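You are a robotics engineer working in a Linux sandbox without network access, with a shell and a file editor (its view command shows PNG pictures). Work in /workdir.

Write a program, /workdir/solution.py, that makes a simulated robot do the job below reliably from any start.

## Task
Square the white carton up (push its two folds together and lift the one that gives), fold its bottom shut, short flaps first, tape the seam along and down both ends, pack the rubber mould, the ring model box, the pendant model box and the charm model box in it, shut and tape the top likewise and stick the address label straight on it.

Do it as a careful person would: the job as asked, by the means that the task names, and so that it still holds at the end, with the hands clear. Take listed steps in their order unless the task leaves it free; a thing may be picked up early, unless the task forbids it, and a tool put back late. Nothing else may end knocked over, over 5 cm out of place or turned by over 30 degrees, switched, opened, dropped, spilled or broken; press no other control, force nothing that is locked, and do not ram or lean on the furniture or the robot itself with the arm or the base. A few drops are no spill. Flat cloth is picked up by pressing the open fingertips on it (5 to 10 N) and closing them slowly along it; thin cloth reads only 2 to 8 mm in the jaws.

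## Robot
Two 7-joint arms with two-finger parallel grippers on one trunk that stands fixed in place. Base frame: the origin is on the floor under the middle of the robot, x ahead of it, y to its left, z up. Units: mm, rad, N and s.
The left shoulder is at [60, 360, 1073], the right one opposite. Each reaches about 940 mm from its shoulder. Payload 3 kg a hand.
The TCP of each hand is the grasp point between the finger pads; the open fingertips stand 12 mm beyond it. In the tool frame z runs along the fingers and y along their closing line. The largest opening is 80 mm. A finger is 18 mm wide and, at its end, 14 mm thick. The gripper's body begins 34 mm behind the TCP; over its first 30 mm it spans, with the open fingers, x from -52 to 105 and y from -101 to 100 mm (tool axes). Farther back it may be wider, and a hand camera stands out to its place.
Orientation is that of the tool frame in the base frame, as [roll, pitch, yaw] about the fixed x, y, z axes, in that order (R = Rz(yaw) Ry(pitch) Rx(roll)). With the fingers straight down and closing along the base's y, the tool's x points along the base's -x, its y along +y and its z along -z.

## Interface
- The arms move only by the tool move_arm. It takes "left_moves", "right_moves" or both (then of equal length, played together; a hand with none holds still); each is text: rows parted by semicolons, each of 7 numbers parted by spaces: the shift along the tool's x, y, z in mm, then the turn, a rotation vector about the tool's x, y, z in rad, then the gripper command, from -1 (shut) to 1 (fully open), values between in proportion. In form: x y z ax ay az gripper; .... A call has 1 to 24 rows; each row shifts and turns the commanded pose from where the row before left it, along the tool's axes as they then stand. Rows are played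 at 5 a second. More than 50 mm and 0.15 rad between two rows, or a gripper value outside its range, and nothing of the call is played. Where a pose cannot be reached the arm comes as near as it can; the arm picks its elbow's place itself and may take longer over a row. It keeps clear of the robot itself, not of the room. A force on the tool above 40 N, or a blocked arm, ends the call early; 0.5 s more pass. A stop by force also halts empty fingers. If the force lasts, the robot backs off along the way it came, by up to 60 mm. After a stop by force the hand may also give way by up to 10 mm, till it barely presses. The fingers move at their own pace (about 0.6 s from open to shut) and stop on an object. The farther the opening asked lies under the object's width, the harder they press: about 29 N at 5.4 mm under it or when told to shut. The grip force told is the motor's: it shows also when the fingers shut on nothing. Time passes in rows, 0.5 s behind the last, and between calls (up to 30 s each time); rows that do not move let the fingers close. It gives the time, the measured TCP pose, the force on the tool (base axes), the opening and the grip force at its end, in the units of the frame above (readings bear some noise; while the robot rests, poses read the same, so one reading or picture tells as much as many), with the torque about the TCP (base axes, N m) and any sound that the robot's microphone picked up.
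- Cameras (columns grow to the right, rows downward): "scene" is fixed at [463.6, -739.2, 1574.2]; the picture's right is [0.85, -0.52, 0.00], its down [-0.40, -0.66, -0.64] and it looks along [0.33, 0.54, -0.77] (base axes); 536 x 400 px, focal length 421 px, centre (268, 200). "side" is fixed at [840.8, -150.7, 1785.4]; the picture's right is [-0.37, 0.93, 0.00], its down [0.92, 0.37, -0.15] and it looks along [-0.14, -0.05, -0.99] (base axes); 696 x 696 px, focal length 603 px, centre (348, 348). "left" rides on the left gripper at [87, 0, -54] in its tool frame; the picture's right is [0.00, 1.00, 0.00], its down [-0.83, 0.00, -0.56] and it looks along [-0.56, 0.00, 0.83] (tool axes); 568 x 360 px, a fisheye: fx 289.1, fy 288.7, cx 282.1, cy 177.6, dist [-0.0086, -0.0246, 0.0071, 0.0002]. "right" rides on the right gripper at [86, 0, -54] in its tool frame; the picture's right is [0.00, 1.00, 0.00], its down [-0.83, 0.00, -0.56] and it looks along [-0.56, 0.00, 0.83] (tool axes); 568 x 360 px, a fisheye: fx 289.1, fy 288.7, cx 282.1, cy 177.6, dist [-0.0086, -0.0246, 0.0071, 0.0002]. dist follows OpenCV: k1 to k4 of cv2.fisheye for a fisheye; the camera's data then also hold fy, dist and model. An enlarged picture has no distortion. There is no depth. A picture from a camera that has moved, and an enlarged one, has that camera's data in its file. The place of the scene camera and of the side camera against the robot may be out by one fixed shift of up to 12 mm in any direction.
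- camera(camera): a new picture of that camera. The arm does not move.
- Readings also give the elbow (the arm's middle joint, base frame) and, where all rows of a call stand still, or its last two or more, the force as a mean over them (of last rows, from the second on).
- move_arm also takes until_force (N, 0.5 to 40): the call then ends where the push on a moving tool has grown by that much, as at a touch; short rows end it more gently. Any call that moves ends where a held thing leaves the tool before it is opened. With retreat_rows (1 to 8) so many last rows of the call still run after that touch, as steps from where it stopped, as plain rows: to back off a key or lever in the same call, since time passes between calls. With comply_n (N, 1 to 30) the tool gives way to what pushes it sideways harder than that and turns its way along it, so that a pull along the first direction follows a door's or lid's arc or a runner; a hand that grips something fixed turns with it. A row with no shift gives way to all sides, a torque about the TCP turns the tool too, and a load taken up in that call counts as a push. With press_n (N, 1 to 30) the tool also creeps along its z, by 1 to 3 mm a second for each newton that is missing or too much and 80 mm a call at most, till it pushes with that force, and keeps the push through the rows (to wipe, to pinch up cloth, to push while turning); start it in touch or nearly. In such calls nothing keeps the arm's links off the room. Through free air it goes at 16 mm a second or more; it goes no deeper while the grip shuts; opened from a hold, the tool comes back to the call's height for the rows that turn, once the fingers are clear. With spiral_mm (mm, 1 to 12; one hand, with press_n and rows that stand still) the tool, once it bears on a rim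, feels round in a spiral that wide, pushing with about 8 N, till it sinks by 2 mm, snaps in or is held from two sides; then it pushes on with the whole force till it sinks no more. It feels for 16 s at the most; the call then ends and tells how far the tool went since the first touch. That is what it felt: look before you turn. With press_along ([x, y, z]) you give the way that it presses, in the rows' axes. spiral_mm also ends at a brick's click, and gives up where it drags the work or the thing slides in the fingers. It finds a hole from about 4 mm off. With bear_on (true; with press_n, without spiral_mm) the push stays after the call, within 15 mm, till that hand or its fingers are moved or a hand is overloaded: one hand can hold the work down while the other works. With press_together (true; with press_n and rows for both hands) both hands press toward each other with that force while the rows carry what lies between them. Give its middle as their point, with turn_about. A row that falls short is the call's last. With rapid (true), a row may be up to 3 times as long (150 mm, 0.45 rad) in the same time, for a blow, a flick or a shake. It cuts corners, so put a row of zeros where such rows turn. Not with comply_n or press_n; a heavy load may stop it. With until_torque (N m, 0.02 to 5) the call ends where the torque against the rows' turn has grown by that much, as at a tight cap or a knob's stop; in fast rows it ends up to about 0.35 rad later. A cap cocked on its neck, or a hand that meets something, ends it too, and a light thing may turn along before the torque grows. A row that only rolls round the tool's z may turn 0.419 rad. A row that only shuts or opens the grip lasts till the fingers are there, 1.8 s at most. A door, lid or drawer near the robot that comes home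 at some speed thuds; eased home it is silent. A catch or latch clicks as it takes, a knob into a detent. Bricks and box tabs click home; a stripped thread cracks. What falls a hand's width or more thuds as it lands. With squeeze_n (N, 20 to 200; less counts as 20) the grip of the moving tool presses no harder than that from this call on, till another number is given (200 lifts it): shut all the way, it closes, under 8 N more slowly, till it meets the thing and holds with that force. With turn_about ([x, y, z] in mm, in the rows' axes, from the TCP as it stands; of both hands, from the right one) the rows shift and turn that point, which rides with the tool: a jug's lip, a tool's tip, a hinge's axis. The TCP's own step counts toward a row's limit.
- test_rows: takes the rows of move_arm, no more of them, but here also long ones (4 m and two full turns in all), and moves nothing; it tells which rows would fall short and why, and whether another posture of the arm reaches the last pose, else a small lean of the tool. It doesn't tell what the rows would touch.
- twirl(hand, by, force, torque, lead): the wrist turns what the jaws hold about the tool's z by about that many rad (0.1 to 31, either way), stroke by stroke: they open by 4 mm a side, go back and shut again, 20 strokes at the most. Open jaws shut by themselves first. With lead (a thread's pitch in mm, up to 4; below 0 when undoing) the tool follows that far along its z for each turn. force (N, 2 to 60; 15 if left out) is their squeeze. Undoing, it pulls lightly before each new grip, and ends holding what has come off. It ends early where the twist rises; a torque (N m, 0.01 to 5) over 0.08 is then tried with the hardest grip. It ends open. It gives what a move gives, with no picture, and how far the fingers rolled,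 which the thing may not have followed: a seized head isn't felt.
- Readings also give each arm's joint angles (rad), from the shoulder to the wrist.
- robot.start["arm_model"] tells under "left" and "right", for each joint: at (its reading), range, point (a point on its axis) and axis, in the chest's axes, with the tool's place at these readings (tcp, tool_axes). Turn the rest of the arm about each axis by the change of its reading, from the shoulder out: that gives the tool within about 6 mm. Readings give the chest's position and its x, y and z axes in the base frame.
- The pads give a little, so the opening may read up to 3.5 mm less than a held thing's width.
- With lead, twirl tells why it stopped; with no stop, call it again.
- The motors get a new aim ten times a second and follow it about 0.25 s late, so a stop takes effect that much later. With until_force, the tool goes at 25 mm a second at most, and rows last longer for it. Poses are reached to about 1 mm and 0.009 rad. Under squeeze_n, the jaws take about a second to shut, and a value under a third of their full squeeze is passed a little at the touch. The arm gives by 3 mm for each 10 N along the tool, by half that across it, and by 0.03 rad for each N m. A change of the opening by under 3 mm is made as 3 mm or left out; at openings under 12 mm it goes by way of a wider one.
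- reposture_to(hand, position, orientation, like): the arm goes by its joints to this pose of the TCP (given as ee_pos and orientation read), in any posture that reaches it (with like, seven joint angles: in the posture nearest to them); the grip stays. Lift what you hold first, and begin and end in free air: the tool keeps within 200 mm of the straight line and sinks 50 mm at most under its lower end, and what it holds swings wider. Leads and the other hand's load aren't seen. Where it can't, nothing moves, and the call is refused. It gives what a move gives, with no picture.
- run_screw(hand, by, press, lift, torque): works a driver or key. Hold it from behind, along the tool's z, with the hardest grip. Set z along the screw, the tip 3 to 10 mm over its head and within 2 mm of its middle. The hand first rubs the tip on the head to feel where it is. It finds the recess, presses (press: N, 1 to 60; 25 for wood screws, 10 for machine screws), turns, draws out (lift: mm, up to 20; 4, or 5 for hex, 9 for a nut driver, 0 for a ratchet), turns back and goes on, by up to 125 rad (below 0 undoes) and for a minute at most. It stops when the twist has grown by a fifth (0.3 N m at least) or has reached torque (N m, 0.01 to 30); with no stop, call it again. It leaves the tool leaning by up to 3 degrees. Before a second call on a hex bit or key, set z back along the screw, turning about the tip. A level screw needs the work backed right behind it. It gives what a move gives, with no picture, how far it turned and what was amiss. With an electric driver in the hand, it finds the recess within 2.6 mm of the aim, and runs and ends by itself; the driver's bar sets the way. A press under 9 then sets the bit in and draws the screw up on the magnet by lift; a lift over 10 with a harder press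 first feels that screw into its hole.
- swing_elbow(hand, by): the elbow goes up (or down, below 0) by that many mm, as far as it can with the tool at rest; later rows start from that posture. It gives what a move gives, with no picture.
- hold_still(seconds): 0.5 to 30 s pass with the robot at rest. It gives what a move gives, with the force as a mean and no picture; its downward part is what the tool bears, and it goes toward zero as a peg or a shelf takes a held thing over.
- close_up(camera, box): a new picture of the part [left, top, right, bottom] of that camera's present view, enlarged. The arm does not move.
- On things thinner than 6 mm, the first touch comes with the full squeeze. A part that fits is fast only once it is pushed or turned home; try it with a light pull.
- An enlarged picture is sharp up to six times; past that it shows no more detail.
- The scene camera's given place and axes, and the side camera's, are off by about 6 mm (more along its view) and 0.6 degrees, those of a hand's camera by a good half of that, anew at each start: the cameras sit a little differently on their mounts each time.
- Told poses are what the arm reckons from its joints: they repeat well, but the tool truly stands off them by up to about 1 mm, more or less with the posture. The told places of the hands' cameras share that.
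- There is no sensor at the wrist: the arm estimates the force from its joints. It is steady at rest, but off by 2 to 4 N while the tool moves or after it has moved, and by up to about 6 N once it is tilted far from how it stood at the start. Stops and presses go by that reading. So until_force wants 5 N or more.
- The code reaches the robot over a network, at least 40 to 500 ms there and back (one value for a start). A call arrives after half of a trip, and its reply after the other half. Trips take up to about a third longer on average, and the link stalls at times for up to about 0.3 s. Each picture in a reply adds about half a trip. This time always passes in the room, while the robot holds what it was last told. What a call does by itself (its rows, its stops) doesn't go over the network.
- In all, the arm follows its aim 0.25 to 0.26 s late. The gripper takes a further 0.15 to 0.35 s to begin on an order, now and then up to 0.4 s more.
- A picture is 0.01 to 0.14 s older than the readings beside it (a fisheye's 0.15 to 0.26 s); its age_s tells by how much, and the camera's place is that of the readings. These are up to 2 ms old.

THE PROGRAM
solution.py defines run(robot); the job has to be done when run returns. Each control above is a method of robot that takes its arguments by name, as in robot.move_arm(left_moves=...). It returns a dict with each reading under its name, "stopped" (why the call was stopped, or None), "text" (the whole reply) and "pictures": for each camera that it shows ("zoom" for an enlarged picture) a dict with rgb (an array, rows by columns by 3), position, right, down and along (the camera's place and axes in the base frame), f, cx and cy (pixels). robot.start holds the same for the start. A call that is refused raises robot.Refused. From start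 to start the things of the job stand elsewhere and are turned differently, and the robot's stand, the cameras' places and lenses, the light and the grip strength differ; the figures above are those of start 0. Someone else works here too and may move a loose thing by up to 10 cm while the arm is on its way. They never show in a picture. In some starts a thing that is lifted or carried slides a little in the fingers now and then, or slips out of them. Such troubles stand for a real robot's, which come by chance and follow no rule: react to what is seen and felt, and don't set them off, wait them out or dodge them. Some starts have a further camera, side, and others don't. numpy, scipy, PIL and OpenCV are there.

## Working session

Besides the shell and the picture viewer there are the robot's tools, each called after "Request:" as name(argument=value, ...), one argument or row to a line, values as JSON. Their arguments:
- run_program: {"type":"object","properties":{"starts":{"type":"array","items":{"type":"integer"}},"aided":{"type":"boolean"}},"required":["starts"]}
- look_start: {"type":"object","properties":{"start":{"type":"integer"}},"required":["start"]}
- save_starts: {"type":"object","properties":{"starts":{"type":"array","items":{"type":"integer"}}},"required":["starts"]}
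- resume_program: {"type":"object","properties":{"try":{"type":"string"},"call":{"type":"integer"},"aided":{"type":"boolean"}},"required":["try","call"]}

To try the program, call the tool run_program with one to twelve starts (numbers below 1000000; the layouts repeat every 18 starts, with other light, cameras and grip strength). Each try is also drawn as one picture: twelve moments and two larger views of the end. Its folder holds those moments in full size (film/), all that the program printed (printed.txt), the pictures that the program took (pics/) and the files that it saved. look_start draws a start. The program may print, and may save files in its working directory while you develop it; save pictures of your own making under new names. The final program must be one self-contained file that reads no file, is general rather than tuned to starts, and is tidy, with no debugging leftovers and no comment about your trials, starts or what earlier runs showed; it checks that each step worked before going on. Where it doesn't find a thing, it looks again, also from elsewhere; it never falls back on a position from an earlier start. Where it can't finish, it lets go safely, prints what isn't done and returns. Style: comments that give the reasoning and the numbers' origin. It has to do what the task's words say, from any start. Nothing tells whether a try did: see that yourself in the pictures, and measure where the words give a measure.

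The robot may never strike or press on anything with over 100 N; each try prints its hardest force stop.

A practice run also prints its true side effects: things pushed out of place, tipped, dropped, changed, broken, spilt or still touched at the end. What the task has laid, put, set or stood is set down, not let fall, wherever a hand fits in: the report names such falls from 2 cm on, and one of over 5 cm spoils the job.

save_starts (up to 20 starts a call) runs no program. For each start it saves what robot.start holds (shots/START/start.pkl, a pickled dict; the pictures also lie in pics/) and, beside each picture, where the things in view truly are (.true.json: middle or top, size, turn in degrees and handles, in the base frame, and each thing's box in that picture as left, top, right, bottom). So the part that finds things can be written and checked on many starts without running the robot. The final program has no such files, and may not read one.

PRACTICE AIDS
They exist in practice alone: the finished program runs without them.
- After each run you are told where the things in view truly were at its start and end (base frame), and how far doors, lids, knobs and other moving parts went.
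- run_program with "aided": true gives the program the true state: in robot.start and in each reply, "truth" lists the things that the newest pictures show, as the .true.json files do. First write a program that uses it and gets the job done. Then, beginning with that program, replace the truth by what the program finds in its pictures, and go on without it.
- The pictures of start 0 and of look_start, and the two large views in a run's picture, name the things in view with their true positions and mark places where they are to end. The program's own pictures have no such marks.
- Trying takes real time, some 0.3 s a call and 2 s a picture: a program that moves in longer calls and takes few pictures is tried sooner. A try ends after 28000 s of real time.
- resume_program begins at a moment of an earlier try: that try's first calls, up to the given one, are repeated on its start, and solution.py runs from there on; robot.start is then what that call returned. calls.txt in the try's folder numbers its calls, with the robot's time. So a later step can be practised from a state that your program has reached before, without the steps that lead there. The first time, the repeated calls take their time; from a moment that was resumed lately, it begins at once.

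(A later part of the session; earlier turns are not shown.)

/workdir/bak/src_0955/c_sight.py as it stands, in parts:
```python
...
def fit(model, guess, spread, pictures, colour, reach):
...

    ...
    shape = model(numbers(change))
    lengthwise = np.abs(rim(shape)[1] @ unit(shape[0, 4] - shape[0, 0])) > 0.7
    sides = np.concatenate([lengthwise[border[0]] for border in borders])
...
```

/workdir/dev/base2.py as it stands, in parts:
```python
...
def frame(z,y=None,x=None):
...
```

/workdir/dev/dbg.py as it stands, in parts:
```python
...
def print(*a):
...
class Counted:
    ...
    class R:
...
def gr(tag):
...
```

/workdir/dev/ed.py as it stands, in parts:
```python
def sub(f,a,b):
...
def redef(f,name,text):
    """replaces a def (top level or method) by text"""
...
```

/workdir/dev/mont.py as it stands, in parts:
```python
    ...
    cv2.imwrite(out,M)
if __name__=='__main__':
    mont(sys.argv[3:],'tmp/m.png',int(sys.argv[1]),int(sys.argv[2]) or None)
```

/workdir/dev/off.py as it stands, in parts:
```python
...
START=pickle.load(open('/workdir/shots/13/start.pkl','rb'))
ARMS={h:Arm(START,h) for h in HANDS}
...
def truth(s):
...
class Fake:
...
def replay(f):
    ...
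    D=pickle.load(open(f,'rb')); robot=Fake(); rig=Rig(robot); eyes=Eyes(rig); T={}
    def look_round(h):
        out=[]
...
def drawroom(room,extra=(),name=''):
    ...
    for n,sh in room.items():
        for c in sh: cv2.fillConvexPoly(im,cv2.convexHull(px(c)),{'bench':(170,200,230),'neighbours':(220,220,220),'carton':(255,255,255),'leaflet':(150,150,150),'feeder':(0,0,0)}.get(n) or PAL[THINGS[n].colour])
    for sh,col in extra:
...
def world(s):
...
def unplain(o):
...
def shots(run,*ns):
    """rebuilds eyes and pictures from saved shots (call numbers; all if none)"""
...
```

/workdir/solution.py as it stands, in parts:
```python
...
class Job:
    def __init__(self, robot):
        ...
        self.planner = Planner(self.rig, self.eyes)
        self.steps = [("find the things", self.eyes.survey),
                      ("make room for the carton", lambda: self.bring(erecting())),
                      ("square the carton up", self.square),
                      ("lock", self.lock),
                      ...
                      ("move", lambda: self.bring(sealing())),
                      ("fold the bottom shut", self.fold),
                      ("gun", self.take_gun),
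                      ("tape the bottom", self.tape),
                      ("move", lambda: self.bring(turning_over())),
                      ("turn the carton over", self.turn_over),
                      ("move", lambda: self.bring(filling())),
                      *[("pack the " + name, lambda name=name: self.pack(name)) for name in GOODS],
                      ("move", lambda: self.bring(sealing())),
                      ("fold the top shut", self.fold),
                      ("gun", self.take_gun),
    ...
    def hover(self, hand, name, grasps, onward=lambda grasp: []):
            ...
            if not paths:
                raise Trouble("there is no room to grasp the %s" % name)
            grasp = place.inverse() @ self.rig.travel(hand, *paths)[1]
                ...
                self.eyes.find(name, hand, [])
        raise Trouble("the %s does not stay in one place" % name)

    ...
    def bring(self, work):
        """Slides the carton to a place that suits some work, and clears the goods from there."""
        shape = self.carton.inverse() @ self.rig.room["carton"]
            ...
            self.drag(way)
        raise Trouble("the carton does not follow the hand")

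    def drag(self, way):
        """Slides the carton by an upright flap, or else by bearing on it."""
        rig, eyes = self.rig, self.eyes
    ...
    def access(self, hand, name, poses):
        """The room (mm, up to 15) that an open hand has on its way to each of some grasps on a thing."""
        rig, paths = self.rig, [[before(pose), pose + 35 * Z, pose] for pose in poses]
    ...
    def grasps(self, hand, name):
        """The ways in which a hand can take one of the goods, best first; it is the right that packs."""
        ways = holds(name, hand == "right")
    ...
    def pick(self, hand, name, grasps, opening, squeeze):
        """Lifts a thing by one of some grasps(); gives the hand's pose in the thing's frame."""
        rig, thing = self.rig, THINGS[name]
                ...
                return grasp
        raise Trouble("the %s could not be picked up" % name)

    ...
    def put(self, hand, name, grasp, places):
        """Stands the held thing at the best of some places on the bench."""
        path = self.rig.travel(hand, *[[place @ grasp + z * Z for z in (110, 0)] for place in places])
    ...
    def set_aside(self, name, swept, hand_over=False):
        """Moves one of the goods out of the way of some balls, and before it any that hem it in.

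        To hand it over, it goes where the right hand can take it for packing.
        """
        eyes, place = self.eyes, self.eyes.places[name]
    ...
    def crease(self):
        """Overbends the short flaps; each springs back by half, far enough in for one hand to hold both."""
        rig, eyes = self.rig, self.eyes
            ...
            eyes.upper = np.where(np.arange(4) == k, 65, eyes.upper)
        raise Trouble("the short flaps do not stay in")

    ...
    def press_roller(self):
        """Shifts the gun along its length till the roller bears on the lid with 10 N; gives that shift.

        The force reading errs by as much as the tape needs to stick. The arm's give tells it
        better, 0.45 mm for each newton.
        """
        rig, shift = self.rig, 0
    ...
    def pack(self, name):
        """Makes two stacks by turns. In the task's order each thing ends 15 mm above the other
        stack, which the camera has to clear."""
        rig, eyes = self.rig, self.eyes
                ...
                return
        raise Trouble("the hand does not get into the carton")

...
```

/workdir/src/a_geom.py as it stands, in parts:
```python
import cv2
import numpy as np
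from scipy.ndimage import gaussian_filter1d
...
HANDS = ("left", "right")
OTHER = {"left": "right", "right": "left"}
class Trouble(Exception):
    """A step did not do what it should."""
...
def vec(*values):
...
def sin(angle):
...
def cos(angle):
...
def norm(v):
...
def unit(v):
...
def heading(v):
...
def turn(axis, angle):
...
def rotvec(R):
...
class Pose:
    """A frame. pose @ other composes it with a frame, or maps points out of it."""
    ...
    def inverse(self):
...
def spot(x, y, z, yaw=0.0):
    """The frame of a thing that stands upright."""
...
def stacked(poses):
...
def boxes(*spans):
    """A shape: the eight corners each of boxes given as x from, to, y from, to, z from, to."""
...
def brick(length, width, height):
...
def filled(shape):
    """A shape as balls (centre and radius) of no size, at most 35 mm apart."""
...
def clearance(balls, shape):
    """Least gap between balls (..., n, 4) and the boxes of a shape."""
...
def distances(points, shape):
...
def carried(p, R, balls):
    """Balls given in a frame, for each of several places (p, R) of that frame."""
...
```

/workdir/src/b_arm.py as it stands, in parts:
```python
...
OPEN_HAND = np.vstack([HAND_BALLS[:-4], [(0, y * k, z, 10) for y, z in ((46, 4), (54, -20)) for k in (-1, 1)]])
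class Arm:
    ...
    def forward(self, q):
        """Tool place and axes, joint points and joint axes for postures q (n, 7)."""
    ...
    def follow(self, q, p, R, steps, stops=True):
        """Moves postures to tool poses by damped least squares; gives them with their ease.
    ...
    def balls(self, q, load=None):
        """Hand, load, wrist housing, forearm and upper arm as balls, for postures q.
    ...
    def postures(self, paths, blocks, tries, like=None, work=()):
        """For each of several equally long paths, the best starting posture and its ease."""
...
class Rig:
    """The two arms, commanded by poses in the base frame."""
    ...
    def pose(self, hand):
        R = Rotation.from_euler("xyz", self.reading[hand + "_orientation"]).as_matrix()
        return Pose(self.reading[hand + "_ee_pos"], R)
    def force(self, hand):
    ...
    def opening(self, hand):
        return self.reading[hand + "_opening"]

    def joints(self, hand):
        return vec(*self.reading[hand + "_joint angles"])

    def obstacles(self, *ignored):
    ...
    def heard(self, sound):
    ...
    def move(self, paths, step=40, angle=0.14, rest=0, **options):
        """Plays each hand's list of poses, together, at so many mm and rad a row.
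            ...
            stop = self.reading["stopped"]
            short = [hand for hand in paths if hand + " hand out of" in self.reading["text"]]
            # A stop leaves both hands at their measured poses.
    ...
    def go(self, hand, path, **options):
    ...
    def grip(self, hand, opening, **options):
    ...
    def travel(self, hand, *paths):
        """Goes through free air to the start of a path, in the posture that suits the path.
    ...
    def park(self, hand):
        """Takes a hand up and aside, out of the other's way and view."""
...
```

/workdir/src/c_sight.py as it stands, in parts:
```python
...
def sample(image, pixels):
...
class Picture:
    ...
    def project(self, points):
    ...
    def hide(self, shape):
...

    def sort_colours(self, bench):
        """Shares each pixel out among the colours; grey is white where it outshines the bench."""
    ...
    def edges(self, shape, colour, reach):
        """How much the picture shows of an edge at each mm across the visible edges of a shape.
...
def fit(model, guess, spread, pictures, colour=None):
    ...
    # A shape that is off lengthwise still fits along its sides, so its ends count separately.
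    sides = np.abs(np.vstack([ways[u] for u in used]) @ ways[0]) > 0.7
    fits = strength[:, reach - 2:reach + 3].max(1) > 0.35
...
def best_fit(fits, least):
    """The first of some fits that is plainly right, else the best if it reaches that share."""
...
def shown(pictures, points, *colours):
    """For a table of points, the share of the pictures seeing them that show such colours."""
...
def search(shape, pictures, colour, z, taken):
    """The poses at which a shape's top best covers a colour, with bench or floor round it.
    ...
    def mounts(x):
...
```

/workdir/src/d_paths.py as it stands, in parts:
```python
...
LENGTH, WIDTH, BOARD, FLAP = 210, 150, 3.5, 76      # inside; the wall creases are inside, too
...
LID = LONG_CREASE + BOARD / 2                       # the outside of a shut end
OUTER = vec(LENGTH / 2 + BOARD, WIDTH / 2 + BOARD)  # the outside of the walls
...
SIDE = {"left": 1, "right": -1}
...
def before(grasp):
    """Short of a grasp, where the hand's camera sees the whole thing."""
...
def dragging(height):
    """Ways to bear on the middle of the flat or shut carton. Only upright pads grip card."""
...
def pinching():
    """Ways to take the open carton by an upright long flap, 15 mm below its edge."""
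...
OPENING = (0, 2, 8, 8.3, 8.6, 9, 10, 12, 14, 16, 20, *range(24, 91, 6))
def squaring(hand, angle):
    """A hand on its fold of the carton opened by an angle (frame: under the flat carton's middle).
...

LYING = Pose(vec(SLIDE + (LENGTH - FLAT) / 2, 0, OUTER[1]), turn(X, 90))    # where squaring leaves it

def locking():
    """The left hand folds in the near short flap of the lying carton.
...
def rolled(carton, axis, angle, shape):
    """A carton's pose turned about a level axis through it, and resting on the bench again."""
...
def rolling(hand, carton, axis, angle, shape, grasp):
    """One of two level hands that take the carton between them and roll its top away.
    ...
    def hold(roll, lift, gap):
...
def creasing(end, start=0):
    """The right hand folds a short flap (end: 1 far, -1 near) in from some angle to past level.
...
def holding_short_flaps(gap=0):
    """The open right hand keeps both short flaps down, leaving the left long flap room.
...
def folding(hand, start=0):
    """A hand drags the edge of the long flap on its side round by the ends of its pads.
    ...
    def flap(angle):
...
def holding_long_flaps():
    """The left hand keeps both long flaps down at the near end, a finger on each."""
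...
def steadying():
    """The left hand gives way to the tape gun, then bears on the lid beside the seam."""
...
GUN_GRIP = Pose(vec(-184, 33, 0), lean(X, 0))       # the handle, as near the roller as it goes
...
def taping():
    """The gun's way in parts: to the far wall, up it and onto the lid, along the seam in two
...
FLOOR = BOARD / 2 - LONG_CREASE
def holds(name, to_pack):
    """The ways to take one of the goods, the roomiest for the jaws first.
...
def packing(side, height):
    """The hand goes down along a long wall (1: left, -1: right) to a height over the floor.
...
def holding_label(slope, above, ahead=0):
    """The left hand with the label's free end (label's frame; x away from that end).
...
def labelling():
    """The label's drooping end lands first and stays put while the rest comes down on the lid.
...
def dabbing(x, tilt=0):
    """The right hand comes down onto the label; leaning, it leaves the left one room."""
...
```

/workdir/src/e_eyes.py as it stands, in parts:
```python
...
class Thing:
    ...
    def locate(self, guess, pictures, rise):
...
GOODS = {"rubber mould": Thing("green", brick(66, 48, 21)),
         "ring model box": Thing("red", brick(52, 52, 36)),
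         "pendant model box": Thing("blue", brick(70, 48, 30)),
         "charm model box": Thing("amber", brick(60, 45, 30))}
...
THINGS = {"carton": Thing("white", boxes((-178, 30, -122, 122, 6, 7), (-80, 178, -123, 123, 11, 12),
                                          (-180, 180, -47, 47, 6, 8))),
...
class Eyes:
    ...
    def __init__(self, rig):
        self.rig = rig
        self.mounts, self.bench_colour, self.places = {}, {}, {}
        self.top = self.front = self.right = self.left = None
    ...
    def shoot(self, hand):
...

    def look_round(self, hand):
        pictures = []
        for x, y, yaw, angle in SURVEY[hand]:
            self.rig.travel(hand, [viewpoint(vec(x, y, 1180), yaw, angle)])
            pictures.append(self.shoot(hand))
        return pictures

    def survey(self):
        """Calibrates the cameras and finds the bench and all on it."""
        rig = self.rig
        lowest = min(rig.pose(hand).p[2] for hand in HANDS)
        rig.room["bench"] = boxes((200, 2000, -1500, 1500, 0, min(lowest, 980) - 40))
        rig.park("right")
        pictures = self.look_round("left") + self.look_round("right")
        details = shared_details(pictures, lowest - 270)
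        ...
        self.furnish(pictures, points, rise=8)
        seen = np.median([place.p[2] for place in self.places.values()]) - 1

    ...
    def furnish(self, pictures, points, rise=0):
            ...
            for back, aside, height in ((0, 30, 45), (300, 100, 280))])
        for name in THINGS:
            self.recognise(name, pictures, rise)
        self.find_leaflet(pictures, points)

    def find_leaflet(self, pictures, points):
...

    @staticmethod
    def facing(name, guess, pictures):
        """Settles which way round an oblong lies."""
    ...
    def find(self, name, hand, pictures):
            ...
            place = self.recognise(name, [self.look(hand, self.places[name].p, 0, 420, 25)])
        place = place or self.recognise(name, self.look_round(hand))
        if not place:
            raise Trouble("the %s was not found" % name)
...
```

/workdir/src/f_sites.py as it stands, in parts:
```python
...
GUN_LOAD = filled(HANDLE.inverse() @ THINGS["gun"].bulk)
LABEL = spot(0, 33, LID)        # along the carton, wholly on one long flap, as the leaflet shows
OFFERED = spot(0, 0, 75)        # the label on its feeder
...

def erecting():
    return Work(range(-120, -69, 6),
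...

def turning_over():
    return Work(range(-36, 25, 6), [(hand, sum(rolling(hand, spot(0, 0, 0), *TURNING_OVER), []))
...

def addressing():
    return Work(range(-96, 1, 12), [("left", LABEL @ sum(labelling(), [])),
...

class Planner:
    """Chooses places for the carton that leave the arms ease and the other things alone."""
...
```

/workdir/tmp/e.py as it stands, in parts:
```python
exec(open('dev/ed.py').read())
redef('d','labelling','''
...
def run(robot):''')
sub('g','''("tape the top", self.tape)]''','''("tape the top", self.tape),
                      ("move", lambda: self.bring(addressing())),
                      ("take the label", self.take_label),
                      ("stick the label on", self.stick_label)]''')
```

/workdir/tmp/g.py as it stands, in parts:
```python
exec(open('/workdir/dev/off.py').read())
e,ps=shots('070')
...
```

View /workdir/tmp/m.png

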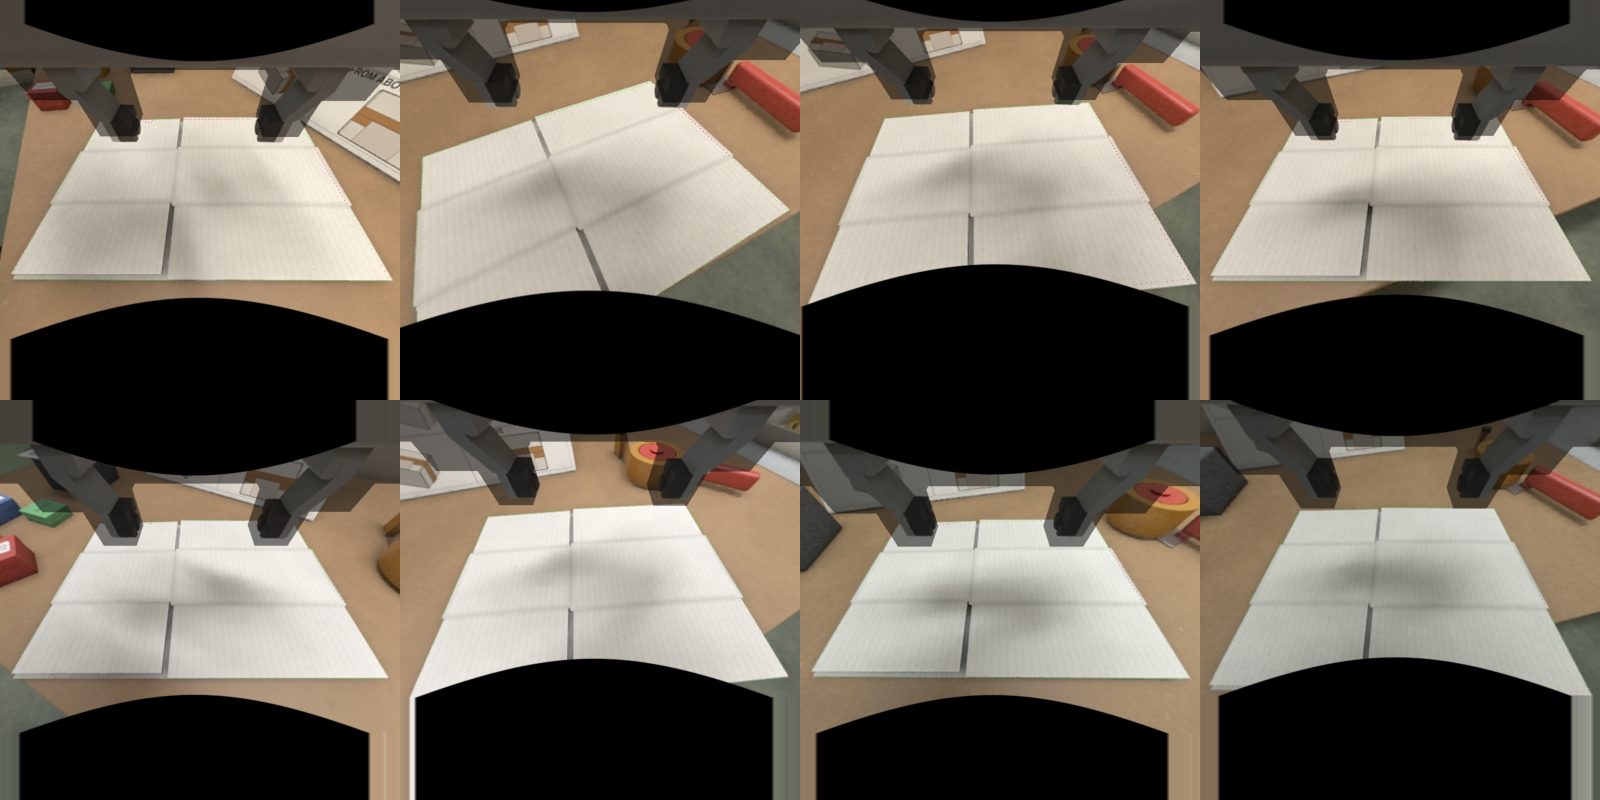

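```bash
cd /workdir && ls runs/081_start4/film; export OMP_NUM_THREADS=1 && cat > tmp/q.py <<'E'
exec(open('dev/off.py').read())
sh=THINGS['carton'].shape
for run in sorted(glob.glob('runs/081*')):
    e,ps=shots(run[5:])
    print(run,[ (m.p.round(1),np.degrees(rotvec(m.R)).round(2)) for m in [e.mounts['right']]],e.top)
    for p in ps[8:]:
        t=p.truth.get('white carton back wall'); l=p.truth.get('white carton left wall')
        if p.hand!='right' or not t or not l: continue
        u=unit((vec(*t['centre'])-l['centre'])*(1,1,0)); c=(vec(*t['centre'])+l['centre'])/2+15*u; T=spot(c[0],c[1],e.top,heading(u))
        o=[]
        for rise in (0,4):
            r,q=locate(sh,T,[p],'white',rise=rise); o.append('%s q%.2f'%((T.inverse()@r).p.round(1),q))
        print('  ',p.n,*o)
E
python3 tmp/q.py
```

```text
00_0s.png
01_13s.png
02_19s.png
03_30s.png
04_52s.png
05_74s.png
06_80s.png
07_94s.png
08_109s.png
09_123s.png
10_131s.png
11_131s.png
runs/081_start1 [(array([ 2.4, -1.4,  2.1]), array([-0.03,  0.04, -0.19]))] 740.1
   45 [ 0.5 -0.3  0. ] q0.72 [ 1.4 -0.4  1.6] q0.85
   53 [0.6 2.5 0. ] q0.75 [0.9 1.3 0.4] q0.91
runs/081_start10 [(array([1.8, 1.9, 5.5]), array([-0.17,  0.13,  0.07]))] 740.0
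   106 [-0.6 -2.9  0. ] q0.75 [-1.2 -2.9 -0.9] q0.93
   114 [-0.4 -1.8  0. ] q0.85 [-0.9 -1.3 -0.7] q0.94
runs/081_start13 [(array([ 2. ,  0.1, -2.1]), array([-0.41,  0.28,  0.66]))] 740.3
   46 [-2.3 -2.9  0. ] q0.93 [-1.6 -3.   0.9] q0.77
   54 [-2.9 -0.6  0. ] q0.90 [-3.  -0.2 -0.4] q0.90
runs/081_start2 [(array([ 3.1, -0.7,  2.4]), array([ 0.1 , -0.24, -0.04]))] 739.9
   47 [-0.4 -2.1  0. ] q0.74 [-0.5 -2.  -0.3] q0.73
   54 [ 1.3 -2.   0. ] q0.93 [ 1.  -1.5 -0.7] q0.94
   57 [ 0.6 -2.5  0. ] q0.93 [ 0.8 -2.6  0.3] q0.93
   65 [ 2.3 -1.8  0. ] q0.79 [ 1.6 -0.5 -1.1] q0.92
runs/081_start4 [(array([ -2.7,   5. , -10.7]), array([-0.46,  0.28,  0.14]))] 739.9
   46 [-0.8 -2.3  0. ] q0.72 [ 0.7 -2.5  2.5] q0.94
   55 [ 1.1 -1.1  0. ] q0.68 [ 2.6 -1.4  2.7] q0.95
   60 [ 1.4 -2.   0. ] q0.72 [ 2.6 -2.1  2.5] q0.93
   67 [-0.1  1.7  0. ] q0.61 [ 1.6 -1.9  2.8] q0.95
   70 [ 1.5 -1.7  0. ] q0.73 [ 2.1 -1.8  2.2] q0.94
   77 [2.6 1.6 0. ] q0.76 [3.1 0.2 1.4] q0.92
runs/081_start8 [(array([ 2.1, -0.4, -5.2]), array([-0.18,  0.32, -0.  ]))] 740.2
   65 [-0.4 -0.7  0. ] q0.80 [-0.7 -0.6 -0.3] q0.93
   73 [0.3 0.3 0. ] q0.81 [-0.2  0.4 -0.7] q0.95
   76 [ 0.  -0.5  0. ] q0.79 [-0.3 -0.5 -0.3] q0.92
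   84 [-0.4 -0.2  0. ] q0.79 [-1.1  1.  -1. ] q0.94
```

```bash
cd /workdir && export OMP_NUM_THREADS=1 && cat > tmp/q.py <<'E'
exec(open('dev/off.py').read())
for run,ns,k in (('079',(534,535),2),('079',(546,547),2),('079',(546,547),0),('079',(558,559),0),('079',(558,559),1),('079',(579,580),1),('079',(579,580),0),('079',(579,580),3),('079',(593,594),3)):
    e,ps=shots(run,*ns); c=e.measure_carton(ps); t=time.time()
    A=np.arange(0,91,4); S=[]
    for a in A:
        sh=c@carton_shape(e.lower,np.where(np.arange(4)==k,a,e.upper),e.skew)
        S.append(sum((p.edges(sh,None,2)[2].max(1)-0.6).sum() for p in ps))
    S=np.array(S); print(k,e.upper.round(),(S-S.max()).round().astype(int),'%.1f'%(time.time()-t))
for run,n,end in (('079',657,-1),('079',661,1),('079',615,-1),('080',685,1)):
    e,(p,)=shots(run,n); c=e.measure_carton([p])
    strip=np.vstack([np.linspace(vec(10*end,0,LID),vec(100*end,0,LID),10),np.linspace(vec(OUTER[0]*end,0,LID-10),vec(OUTER[0]*end,0,LID-80),15)])
    px=p.project(c@(strip+vec(0,-45,45)[:,None,None]*Y)); h=sample(p.shade,px); w=(h[...,1]-h[...,2])/1.5
    print(n,(w[0]-w[1:].mean(0)).round(1),sample(p.seen,px).min(0).round().astype(int))
E
python3 tmp/q.py
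```

```text
2 [ 1. -1. -1. -0.] [   0  -44  -87  -89  -90  -88  -99  -99  -95  -93 -114 -117 -120 -117 -116 -114 -109 -111 -107  -98  -92  -91  -91] 0.5
2 [ 1. -0. 55.  0.] [-65 -68 -62 -65 -67 -54 -69 -91 -97 -94 -83 -72 -44  -1   0 -29 -57 -58 -51 -48 -44 -43 -44] 0.5
0 [ 1. -0. 55.  0.] [   0  -41  -88  -89  -87  -89  -98 -109 -111 -102 -103 -113 -116 -116 -115 -113 -110 -106 -107 -104 -104 -102 -101] 0.5
0 [54. -0. 54.  0.] [ -57  -53  -63  -84 -100  -88  -58  -95  -95  -87  -74  -68  -52    0   -8  -39  -57  -57  -43  -42  -48  -55  -59] 0.5
1 [54. -0. 54.  0.] [   0  -38  -75 -116 -155 -174 -170 -171 -166 -159 -172 -167 -164 -173 -207 -212 -212 -221 -220 -217 -217 -213 -224] 0.4
1 [86. 42. 87.  2.] [ -95  -89  -87  -70  -54  -59  -63  -55  -52  -24    0   -2  -40  -92  -77  -92 -114 -124 -132 -142 -150 -158 -182] 0.4
0 [86. 42. 87.  2.] [  0 -10 -20 -19 -15 -25 -32 -44 -52 -52 -55 -56 -50 -44 -40 -33 -29 -22 -17 -14  -9  -5  -5] 0.4
3 [86. 42. 87.  2.] [   0    0  -17  -89 -133 -146 -149 -145 -138 -130 -128 -129 -131 -126 -113 -132 -146 -153 -161 -169 -177 -187 -211] 0.4
3 [86. 41. 86. 44.] [-114 -111 -110  -93  -78  -81  -90  -79  -65  -53  -17    0  -28  -72  -64  -90 -109 -118 -127 -136 -145 -152 -171] 0.5
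657 [1.3 1.3 1.3 1.3 1.3 1.3 1.3 1.2 1.2 1.2 1.6 1.6 1.6 1.5 1.5 1.5 1.5 1.6 1.5 1.5 1.4 1.4 1.4 1.4 1.4] [1 1 1 1 1 1 1 1 1 1 1 1 1 1 1 1 1 1 1 1 1 1 1 1 1]
661 [1.2 1.2 1.2 1.2 1.2 1.2 1.2 1.2 1.2 1.2 1.3 1.3 1.5 1.3 1.2 1.3 1.3 1.3 1.2 1.2 1.3 1.4 1.4 1.4 1.5] [1 1 1 1 1 1 1 1 1 1 1 1 1 1 1 1 1 1 1 1 1 1 1 1 1]
615 [-0.1 -0.1 -0.  -0.  -0.  -0.  -0.   0.  -0.  -0.  -0.  -0.  -0.  -0.  -0.   0.1  0.3  0.7  1.   1.1  1.1  1.1  1.1  1.2  1.1] [1 1 1 1 1 1 1 1 1 1 1 1 1 1 1 1 1 1 1 1 1 1 1 1 1]
685 [ 1.1  1.2  1.3  1.3  1.3  1.4  1.3  1.3  1.3  1.3  0.9  1.1  1.   0.3 -0.5 -0.6 -0.7 -0.6 -0.7 -0.7 -0.8 -0.8 -0.8 -0.6 -0.2] [1 1 1 1 1 1 1 1 1 1 1 1 1 1 1 1 1 1 1 1 1 1 1 1 1]
```

```bash
cd /workdir && export OMP_NUM_THREADS=1 && ls runs/080_start0/shot* && cat > tmp/q.py <<'E'
exec(open('dev/off.py').read())
e,ps=shots('080'); p=ps[-1]; L=spot(634,-133,840,-29)
g=np.insert(np.dstack(np.mgrid[-70:70:1.,-50:50:1.]),2,0,axis=2); r=shown([p],L@g,'red')>.5
print(g[r].min(0),g[r].max(0)); print(e.measure_carton([p]).p)
for band in (boxes((-21,-7,-33,33,-.5,0)),):
    q,s=locate(band,spot(639,-136,839,-29),[p],'red',10); print(q.p,q.yaw,s)
E
python3 tmp/q.py
```

```text
runs/080_start0/shot_0671.pkl
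runs/080_start0/shot_0685.pkl
runs/080_start0/shot_0738.pkl
[-21. -34.   0.] [-6. 34.  0.]Traceback (most recent call last):
  File "/workdir/tmp/q.py", line 4, in <module>
    print(g[r].min(0),g[r].max(0)); print(e.measure_carton([p]).p)
                                          ^^^^^^^^^^^^^^^^^^^^^^^
AttributeError: 'NoneType' object has no attribute 'p'
```

```bash
cd /workdir && export OMP_NUM_THREADS=1 && cat > tmp/x.py <<'E'
exec(open('dev/ed.py').read())
sub('c','@ ways[0]) > 0.7','@ unit(shape[0, 4] - shape[0, 0])) > 0.7')
sub('c','''    def sort_colours(self, bench):''','''    def without(self, shape):
        """A copy that leaves out what lies in line with a shape."""
        rest = copy(self)
        rest.hide(shape)
        return rest

    def sort_colours(self, bench):''')
sub('a','import cv2\n','from copy import copy\n\nimport cv2\n')
redef('e','recognise','''    def recognise(self, name, pictures, rise=2):
        """Finds a thing in these pictures, where it was or else anywhere; gives its pose or None."""
        if name == "carton" and self.skew:
            return self.measure_carton(pictures)
        thing, rig = THINGS[name], self.rig

        def guesses():
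            if name in self.places:
                yield spot(*self.places[name].p[:2], self.top, self.places[name].yaw)
            others = np.reshape(rig.obstacles(name, "bench", "neighbours"), (-1, 8, 3))
            rest = [picture.without(others) for picture in pictures]
            for guess in search(thing.shape, rest, thing.colour, self.top, rig.obstacles(name)):
                yield self.facing(name, guess, pictures)
                if name in GOODS:
                    yield guess @ spot(0, 0, 0, 70)

        place = best_fit((thing.locate(guess, pictures, rise) for guess in guesses()), 0.6)
        if place:
            # The cameras' places are least sure along their view, so that is the way to the bench.
            self.heights[name] = place.p[2]
            view = np.mean([unit(place.p - picture.pose.p) for picture in pictures], axis=0)
            return self.place(name, place + view * (self.top - place.p[2]) / view[2])
''')
sub('e','self.mounts, self.bench_colour, self.places = {}, {}, {}','self.mounts, self.bench_colour, self.places, self.heights = {}, {}, {}, {}\n        self.rounds = dict.fromkeys(HANDS, 0)')
sub('e','seen = np.median([place.p[2] for place in self.places.values()]) - 1','seen = np.median(list(self.heights.values())) - 1')
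redef('e','look_round','''    def look_round(self, hand):
        """Pictures of that hand's half of the bench, from other places each time."""
        dx, dy, turned = ((0, 0, 0), (-30, 40, 10), (-30, -40, -10))[self.rounds[hand] % 3]
        self.rounds[hand] += 1
        self.rig.park(OTHER[hand])
        pictures = []
        for x, y, yaw, angle in SURVEY[hand]:
            self.rig.travel(hand, [viewpoint(vec(x + dx, y + dy, 1180), yaw + turned, angle)])
            pictures.append(self.shoot(hand))
        return pictures
''')
sub('e','''        rig.park("right")
        pictures = self.look''','''        pictures = self.look''')
sub('e','''        for name in THINGS:
            self.recognise(name, pictures, rise)
''','''        for name in THINGS:
            if not self.recognise(name, pictures, rise):
                raise Trouble("the %s was not found" % name)
''')
sub('e','''        place = place or self.recognise(name, self.look_round(hand))
''','''        for each in (hand, OTHER[hand]):
            place = place or self.recognise(name, self.look_round(each))
''')
sub('e','''    @staticmethod
    def facing''','''    def flap(self, k, pictures):
        """The angle of an upper flap. A fit only tries angles near the expected one; this tries all."""
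        def support(angle):
            upper = np.where(np.arange(4) == k, angle, self.upper)
            shape = self.places["carton"] @ carton_shape(self.lower, upper, self.skew)
            return sum((picture.edges(shape, None, 2)[2].max(1) - 0.6).sum() for picture in pictures)

        # A flap in view adds about 50 at its true angle.
        best = max(range(-8, 91, 4), key=support)
        if support(best) > support(self.upper[k]) + 25:
            self.expect(k, best)
        return self.upper[k]

    def expect(self, flaps, angles):
        """Takes it that some upper flaps now stand at such angles."""
        self.upper = self.upper.copy()
        self.upper[flaps] = angles
        self.place("carton", self.places["carton"])

    def taped(self, end, picture):
        """Whether tape runs along half the seam and 45 mm down that end (1: far, -1: near).

        Tape has over three times as much red to its blue as the card beside it; gloss lessens that.
        """
        lid = np.linspace(vec(5 * end, 0, LID), vec(100 * end, 0, LID), 12)
        wall = np.linspace(vec(OUTER[0] * end, 0, LID - 10), vec(OUTER[0] * end, 0, LID - 45), 12)
        points = np.vstack([lid, wall]) + vec(0, -45, 45)[:, None, None] * Y
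        warmth = sample(picture.shade, picture.project(self.places["carton"] @ points)) @ vec(0, 1, -1) / 1.5
        return (warmth[0] - warmth[1:].mean(0) > 0.35).reshape(2, -1).mean(1).min() > 0.8

    def sees_packed(self, name):
        """Looks down into the open carton for one of the goods; a quarter of its top will do."""
        carton = self.places["carton"]
        picture = self.look("right", carton.p, carton.yaw, 380, 5)
        inside = np.insert(np.dstack(np.mgrid[-100:101:2, -72:73:2]), 2, 0, axis=2)
        return 4 * shown([picture], carton @ inside, GOODS[name].colour).sum() > 650

    @staticmethod
    def facing''')
for n in ('erecting','sealing','turning_over','filling','addressing'): pass
s=open('src/f_sites.py').read()
a,b=s.index('def erecting'),s.index('class Planner')
s=s[:a]+'''ERECTING = Work(
    range(-120, -69, 6),
    [(hand, sum(rolling(hand, LYING, *STANDING_UP), [])) for hand in HANDS] + [("left", LYING @ locking())]
    + [(hand, [beside_fold(hand, 0)] + [squaring(hand, a) for a in OPENING]) for hand in HANDS])
SEALING = Work(
    range(-48, 31, 6),
    [("right", sum(taping(), [])), ("left", holding_long_flaps()), ("left", steadying()),
     ("right", creasing(1) + creasing(-1) + holding_short_flaps())]
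    + [(hand, sum(folding(hand)[:3], [])) for hand in HANDS], GUN_LOAD)
FLIPPING = Work(range(-36, 25, 6), [(hand, sum(rolling(hand, spot(0, 0, 0), *TURNING_OVER), [])) for hand in HANDS])
FILLING = Work(range(-48, -11, 6), [("right", packing(side, 0)) for side in (-1, 1)], berth=70)
ADDRESSING = Work(
    range(-96, 1, 12),
    [("left", LABEL @ sum(labelling(), [])), ("right", LABEL @ (dabbing(40, 30) + dabbing(-48)))])


'''+s[b:]
s=s.replace('LABEL = spot(0, 33, LID)        # along the carton, wholly on one long flap, as the leaflet shows','LABEL = spot(4, 34, LID)        # beside the seam, as the leaflet shows; laying it draws it back by 4 mm')
open('src/f_sites.py','w').write(s)
sub('d','''LYING = Pose''','''def beside_fold(hand, height):
    return squaring(hand, 0) + vec(-12 * SIDE[hand], 0, height)


LYING = Pose''')
E
python3 tmp/x.py
cat > src/g_job.py <<'E'
# ---------------------------------------------------------------- the job

def close(a, b, mm, degrees):
    return max(a.gap(b) / (mm, np.radians(degrees))) < 1


def check(worked, complaint):
    if not worked:
        raise Trouble(complaint)


class Job:
    """The steps of the job. Each begins from what it sees, so it can be tried again after trouble."""

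    def __init__(self, robot):
        self.rig = Rig(robot)
        self.eyes = Eyes(self.rig)
        self.planner = Planner(self.rig, self.eyes)
        self.work = self.site = None    # what the carton was last placed for, and where
        self.held = {}                  # for a laden hand, the thing's name and the grasp on it
        self.used = []                  # the goods once packed, the feeder once empty
        self.steps = [("find the things", self.eyes.survey),
                      ("square the carton up", self.erect),
                      ("stand the carton bottom up", self.stand_up),
                      ("fold the bottom shut", self.fold),
                      ("tape the bottom", self.tape),
                      ("turn the carton over", self.turn_over),
                      *[("pack the " + name, lambda name=name: self.pack(name)) for name in GOODS],
                      ("fold the top shut", self.fold),
                      ("tape the top", self.tape),
                      ("stick the label on", self.address)]

    @property
    def carton(self):
        return self.eyes.places["carton"]

    def loose(self):
        return [name for name in GOODS if name not in self.used]

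    # ------------------------------------------------------------ keeping track

    def review(self):
        """Looks at all the things again, as they may have been moved or have slipped from a hand."""
        for name in THINGS:
            if name in self.loose() and name not in self.rig.room and self.eyes.sees_packed(name):
                self.used.append(name)
            if name not in self.used:
                self.eyes.find(name, "right" if name in ("carton", "gun") else "left", [])

    def confirm(self, pictures):
        """Measures the carton afresh; the work planned only holds if it is about where it was."""
        expected = self.carton
        seen = self.eyes.recognise("carton", pictures)
        check(seen and close(expected, seen, 15, 6), "the carton is not as expected")
        return pictures

    def take_stand(self, paths, opening):
        """Brings hands to the starts of their paths on the carton, the nearer one first."""
        for hand in sorted(paths, key=lambda hand: norm(self.rig.aim[hand].p - self.carton.p)):
            self.rig.grip(hand, opening)
            self.rig.travel(hand, self.carton @ sparse(paths[hand]))

    def hover(self, hand, name, grasps, onward=lambda grasp: []):
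        """Brings a hand over the best of some grasps() on a thing; gives it in the thing's frame.

        Things may be moved while the arm is on its way, so the hand stops short, where its
        camera sees the whole thing, and seeks it again.
        """
        self.rig.park(OTHER[hand])
        for _ in range(4):
            place = self.eyes.places[name]
            paths = [place @ [before(grasp), grasp] + onward(grasp) for grasp in grasps()]
            check(paths, "there is no room to grasp the %s" % name)
            grasp = place.inverse() @ self.rig.travel(hand, *paths)[1]
            seen = self.eyes.recognise(name, [self.eyes.shoot(hand)])
            if seen and close(place, seen, 10, 8):
                self.rig.go(hand, [seen @ grasp + z * Z for z in (80, 35)], step=25)
                return grasp
            if not seen:
                self.eyes.find(name, hand, [])
        raise Trouble("the %s does not stay in one place" % name)

    def withdraw(self):
        """Takes both hands off the work, and sets down what they still hold."""
        rig, eyes = self.rig, self.eyes
        for hand in HANDS:
            if hand in self.held and rig.opening(hand) < 10:
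                del self.held[hand]
                rig.load[hand] = None
            if rig.load[hand] is None:
                rig.grip(hand, max(rig.jaws[hand], 40))
        low = [hand for hand in HANDS if eyes.top and rig.aim[hand].p[2] < eyes.top + 240]
        if low:
            # Level hands may have the carton between them, so they draw back before they rise.
            clear = {hand: rig.aim[hand].back(20 * (rig.aim[hand].R[2, 2] > -0.3)) for hand in low}
            rig.move({hand: [pose, pose + (eyes.top + 250 - pose.p[2]) * Z] for hand, pose in clear.items()}, step=10)
        for hand, (name, grasp) in list(self.held.items()):
            rig.park(OTHER[hand])
            self.put(hand, name, grasp, [eyes.places[name]])

    # ------------------------------------------------------------ moving things about

    def bring(self, work):
        """Slides the carton to a place that suits some work, and clears the goods from there."""
        placed = work is self.work and close(self.carton, self.site, 25, 8)
        if self.work and not placed:
            self.review()
        shape = self.carton.inverse() @ self.rig.room["carton"]
        stuck = [name for name in self.loose() if not self.grasps("left", name)]
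        site = self.carton if placed else self.planner.site(self.carton, shape, work, stuck)
        self.work, self.site = work, site
        needed = carried(site.p, site.R, np.vstack([filled(shape), work.balls])) + (0, 0, 0, work.berth - 4)
        for _ in range(6):
            way = self.planner.slide(self.carton, site, shape, stuck)
            swept = np.vstack([needed, *carried(*stacked(way), filled(shape))])
            for name in self.loose():
                if name not in stuck and clearance(swept, self.rig.room[name]) < 4:
                    self.set_aside(name, swept)
            if close(self.carton, site, 8, 4):
                return
            self.drag(way)
        raise Trouble("the carton does not follow the hand")

    def drag(self, way):
        """Slides the carton by an upright flap, or else by bearing on it."""
        rig, eyes = self.rig, self.eyes
        pinch = eyes.skew and eyes.upper[1] < 20
        grasps = pinching() if pinch else dragging(LID if eyes.skew else 12)
        rig.grip("right", 40 if pinch else 80)
        grasp = self.hover("right", "carton", lambda: grasps, lambda grasp: [pose @ grasp for pose in way])
        rig.go("right", self.carton @ grasp + 4 * Z, step=15)
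        if pinch:
            rig.grip("right", 0, squeeze_n=200)
            rig.shift("right", 3 * Z)
        else:
            rig.bear("right", 10)
        grasp = self.carton.inverse() @ rig.aim["right"]
        rig.go("right", [pose @ grasp for pose in way[1:]], step=12, angle=0.05)
        rig.grip("right", 40 if pinch else 80)
        rig.shift("right", 130 * Z)
        eyes.place("carton", way[-1])
        eyes.find("carton", "right", [eyes.shoot("right")])

    def access(self, hand, name, poses):
        """The room (mm, up to 15) that an open hand has on its way to each of some grasps on a thing."""
        rig, paths = self.rig, [[before(pose), pose + 35 * Z, pose] for pose in poses]
        room = clearance(carried(*stacked(sum(paths, [])), OPEN_HAND), rig.obstacles("bench", name))
        ease = rig.arms[hand].postures(paths, rig.obstacles(), 16)[1]
        return np.minimum(room.reshape(-1, 3).min(1), 100 * ease - 8).clip(None, 15)

    def grasps(self, hand, name):
        """The ways in which a hand can take one of the goods, best first; it is the right that packs."""
        ways = holds(name, hand == "right")
        room = self.access(hand, name, self.eyes.places[name] @ ways)
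        return [ways[i] for i in np.argsort(np.linspace(0, 4, len(ways)) - room.clip(None, 8)) if room[i] > 0]

    def pick(self, hand, name, grasps, opening, squeeze):
        """Lifts a thing by one of some grasps(); gives the hand's pose in the thing's frame."""
        rig, thing = self.rig, THINGS[name]
        for _ in range(4):
            rig.grip(hand, opening)
            grasp = self.hover(hand, name, grasps)
            pose = self.eyes.places[name] @ grasp
            if not rig.go(hand, pose, until_force=7):
                rig.grip(hand, 0, squeeze_n=squeeze)
                rig.shift(hand, 130 * Z, step=25); st('picked',[hand])
                if abs(rig.opening(hand) - np.ptp(thing.shape @ grasp.R[:, 1])) < 7:
                    self.held[hand], rig.load[hand] = (name, grasp), filled(grasp.inverse() @ thing.bulk)
                    del rig.room[name]
                    return grasp
                rig.go(hand, pose, until_force=7)
                rig.grip(hand, opening)
            rig.shift(hand, 130 * Z)
        raise Trouble("the %s could not be picked up" % name)

    def let_go(self, hand):
        self.rig.grip(hand, min(self.rig.opening(hand) + 14, 80))
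        self.rig.load[hand] = None
        del self.held[hand]

    def put(self, hand, name, grasp, places):
        """Stands the held thing at the best of some places on the bench."""
        rig = self.rig
        pose = rig.travel(hand, *[[place @ grasp + z * Z for z in (110, 0)] for place in places])[1]
        rig.go(hand, pose + 40 * Z, step=25)
        rig.touch(hand, -55 * Z, 5)
        self.let_go(hand)
        self.eyes.place(name, pose @ grasp.inverse())
        rig.shift(hand, 60 * Z)
        rig.jaws[hand] = 80
        rig.go(hand, before(pose))
        self.eyes.find(name, hand, [self.eyes.shoot(hand)])

    def set_aside(self, name, swept, hand_over=False):
        """Moves one of the goods out of the way of some balls, and before it any that hem it in.

        To hand it over, it goes where the right hand can take it for packing.
        """
        eyes, place = self.eyes, self.eyes.places[name]
        for other in sorted(self.loose(), key=lambda other: norm(eyes.places[other].p - place.p)):
            if self.grasps("left", name):
                break
            if self.grasps("left", other):
                self.set_aside(other, [*swept, vec(*place.p, 70)])
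        grasp = self.pick("left", name, lambda: self.grasps("left", name), 80, 20)
        near = vec(450, 0 if hand_over else 300, 0)
        places = [Pose(p, turn(Z, yaw) @ place.R) for margin in (80, 55)
                  for p in eyes.free_spots(near, margin, swept)[:60:3] for yaw in (0, -45, 45, -90, 90)]
        check(places, "the bench has no room for the %s" % name)
        room = self.access("left", name, [place @ grasp for place in places])
        if hand_over:
            taken = sum([place @ holds(name, True)[:2] for place in places], [])
            room = np.minimum(room, self.access("right", name, taken).reshape(-1, 2).max(1))
        print('  aside',name,hand_over,room.max(),(room>10).sum())
        self.put("left", name, grasp, [places[i] for i in np.flatnonzero(room > room.max() - 2)[:8]])

    # ------------------------------------------------------------ setting the carton up

    def erect(self):
        if not self.eyes.skew:
            self.bring(ERECTING)
            self.square()
            self.lock()
        self.eyes.find("carton", "left", self.look_into_mouth())
        check(abs(self.eyes.skew - 90) < 15, "the carton does not stay square")

    def look_into_mouth(self):
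        return [self.eyes.look("left", self.carton.p, self.carton.yaw + 55, 380, 45)]

    def square(self):
        """Pushes the two folds together and lifts the right one; ends with that hand holding the carton square."""
        rig, eyes = self.rig, self.eyes
        self.take_stand({hand: [beside_fold(hand, 110)] + [squaring(hand, a) for a in OPENING] for hand in HANDS}, 50)
        self.confirm([eyes.shoot(hand) for hand in HANDS])
        flat = self.carton
        rig.move({hand: flat @ [beside_fold(hand, 30), beside_fold(hand, 5)] for hand in HANDS}, step=20)
        # The left fold is only 7 mm high, so that hand feels for the bench.
        low = (rig.touch("left", -15 * Z).p - (flat @ beside_fold("left", -3)).p) * Z
        rig.move({"left": [flat @ beside_fold("left", 0) + low, flat @ squaring("left", 0) + low],
                  "right": flat @ [beside_fold("right", 0), squaring("right", 0) + 5 * X]}, step=5)
        # Where the right hand feels the carton against the left tells its length to the millimetre.
        slack = {"left": low, "right": rig.touch("right", flat.R @ X * -15).p - (flat @ squaring("right", 0)).p}
        print('slack',low[2].round(1),flat.R.T@slack['right'])
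        for part in (OPENING[:19],OPENING[19:]):
            rig.move({hand: [flat @ squaring(hand, a) + slack[hand] for a in part] for hand in HANDS}, step=4)
            st('sq%d'%part[-1])
        rig.bear("right", 22, rig.aim["right"].R[:, 2], 40); st('cradle')
        eyes.lower, eyes.upper, eyes.skew = OPEN, OPEN, 90
        lying = eyes.place("carton", flat @ LYING)
        rig.go("left", [rig.aim["left"] + lying.R @ by for by in (vec(-15, 0, 0), vec(-40, 20, 0))], step=8)
        rig.shift("left", 180 * Z)

    def lock(self):
        """Folds one short flap in, which keeps the walls from springing back; it only fits a square carton."""
        rig, eyes = self.rig, self.eyes
        for _ in range(6):
            pictures = self.look_into_mouth()
            if not eyes.recognise("carton", pictures):
                pictures = [eyes.look("left", self.carton.p, self.carton.yaw + 20, 420, 35)]
                check(eyes.recognise("carton", pictures), "the carton did not open")
            if eyes.flap(2, pictures) > 35:
                break
            if abs(eyes.skew - 90) > 1.5:
                rig.shift("right", -WIDTH * cos(eyes.skew) * self.carton.R[:, 0], step=3)
                continue
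            rig.grip("left", 0)
            path = rig.travel("left", self.carton @ locking())
            rig.go("left", path[1], step=25)
            rig.go("left", path[2:], step=6); st('lock')
            rig.go("left", path[::-1], step=25)
            eyes.expect(2, 52)
        rig.go("right", [rig.aim["right"] + self.carton.R @ by for by in (vec(6, 10, 0), vec(40, 40, 0))], step=5)
        rig.shift("right", 100 * Z)

    def roll(self, axis, angle, shape, grasp):
        """Turns the carton between both hands; gives the pose in which that leaves it."""
        rig, carton = self.rig, self.carton
        axis = carton.R @ axis
        approach, carry, retreat = ({hand: rolling(hand, carton, axis, angle, shape, grasp)[k] for hand in HANDS}
                                    for k in range(3))
        self.take_stand({hand: carton.inverse() @ (approach[hand] + carry[hand] + retreat[hand]) for hand in HANDS}, 40)
        check(not rig.move({hand: approach[hand][:2] for hand in HANDS}, until_force=12),
              "a hand met something beside the carton")
        idle = (rig.force("left") - rig.force("right")) @ axis
        rig.move({hand: approach[hand][2:] for hand in HANDS}, step=10); print('  squeeze',round((rig.force("left") - rig.force("right")) @ axis - idle))
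        check((rig.force("left") - rig.force("right")) @ axis > idle + 4, "the carton is not between the hands")
        rig.move(carry, step=15, angle=0.1); st('rolled')
        rig.move(retreat, step=10, angle=0.1)
        return rolled(carton, axis, angle, shape)

    def look_over(self):
        eyes = self.eyes
        eyes.find("carton", "left", [eyes.look(hand, self.carton.p, -SIDE[hand] * 50) for hand in HANDS])

    def stand_up(self):
        if self.carton.R[2, 2] < 0.5:
            self.eyes.place("carton", self.roll(*STANDING_UP))
        self.look_over()

    def turn_over(self):
        eyes = self.eyes
        if eyes.lower is OPEN:
            self.bring(FLIPPING)
            carton = self.roll(*TURNING_OVER)
            eyes.lower, eyes.upper, eyes.skew = SHUT, OPEN, 90
            eyes.place("carton", carton @ Pose(0 * Z, turn(Y, 180)))
        self.look_over()

    # ------------------------------------------------------------ shutting and taping an end

    def fold(self):
        rig, eyes = self.rig, self.eyes
        self.bring(SEALING)
        if eyes.upper[1] < 30:
            self.crease()
            rig.grip("right", 80)
            gap = FLAP * (sin(eyes.upper[2]) - sin(eyes.upper[0])) / 2
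            rig.go("right", self.carton @ holding_short_flaps(gap), step=12); st('hold',['right'])
            self.fold_long_flap("left", 1)
        self.stand_by_flaps(1)
        if eyes.upper[3] < 30:
            self.fold_long_flap("right", 3)
        self.stand_by_flaps(3)

    def crease(self):
        """Overbends the short flaps; each springs back by half, far enough in for one hand to hold both."""
        rig, eyes = self.rig, self.eyes
        for _ in range(5):
            self.take_stand({"left": sum(folding("left"), []),
                             "right": holding_short_flaps() + creasing(1) + creasing(-1)}, 70)
            pictures = self.confirm([eyes.shoot(hand) for hand in HANDS])
            angle, k = min((eyes.flap(k, pictures), k) for k in (0, 2))
            if angle > 49:
                return
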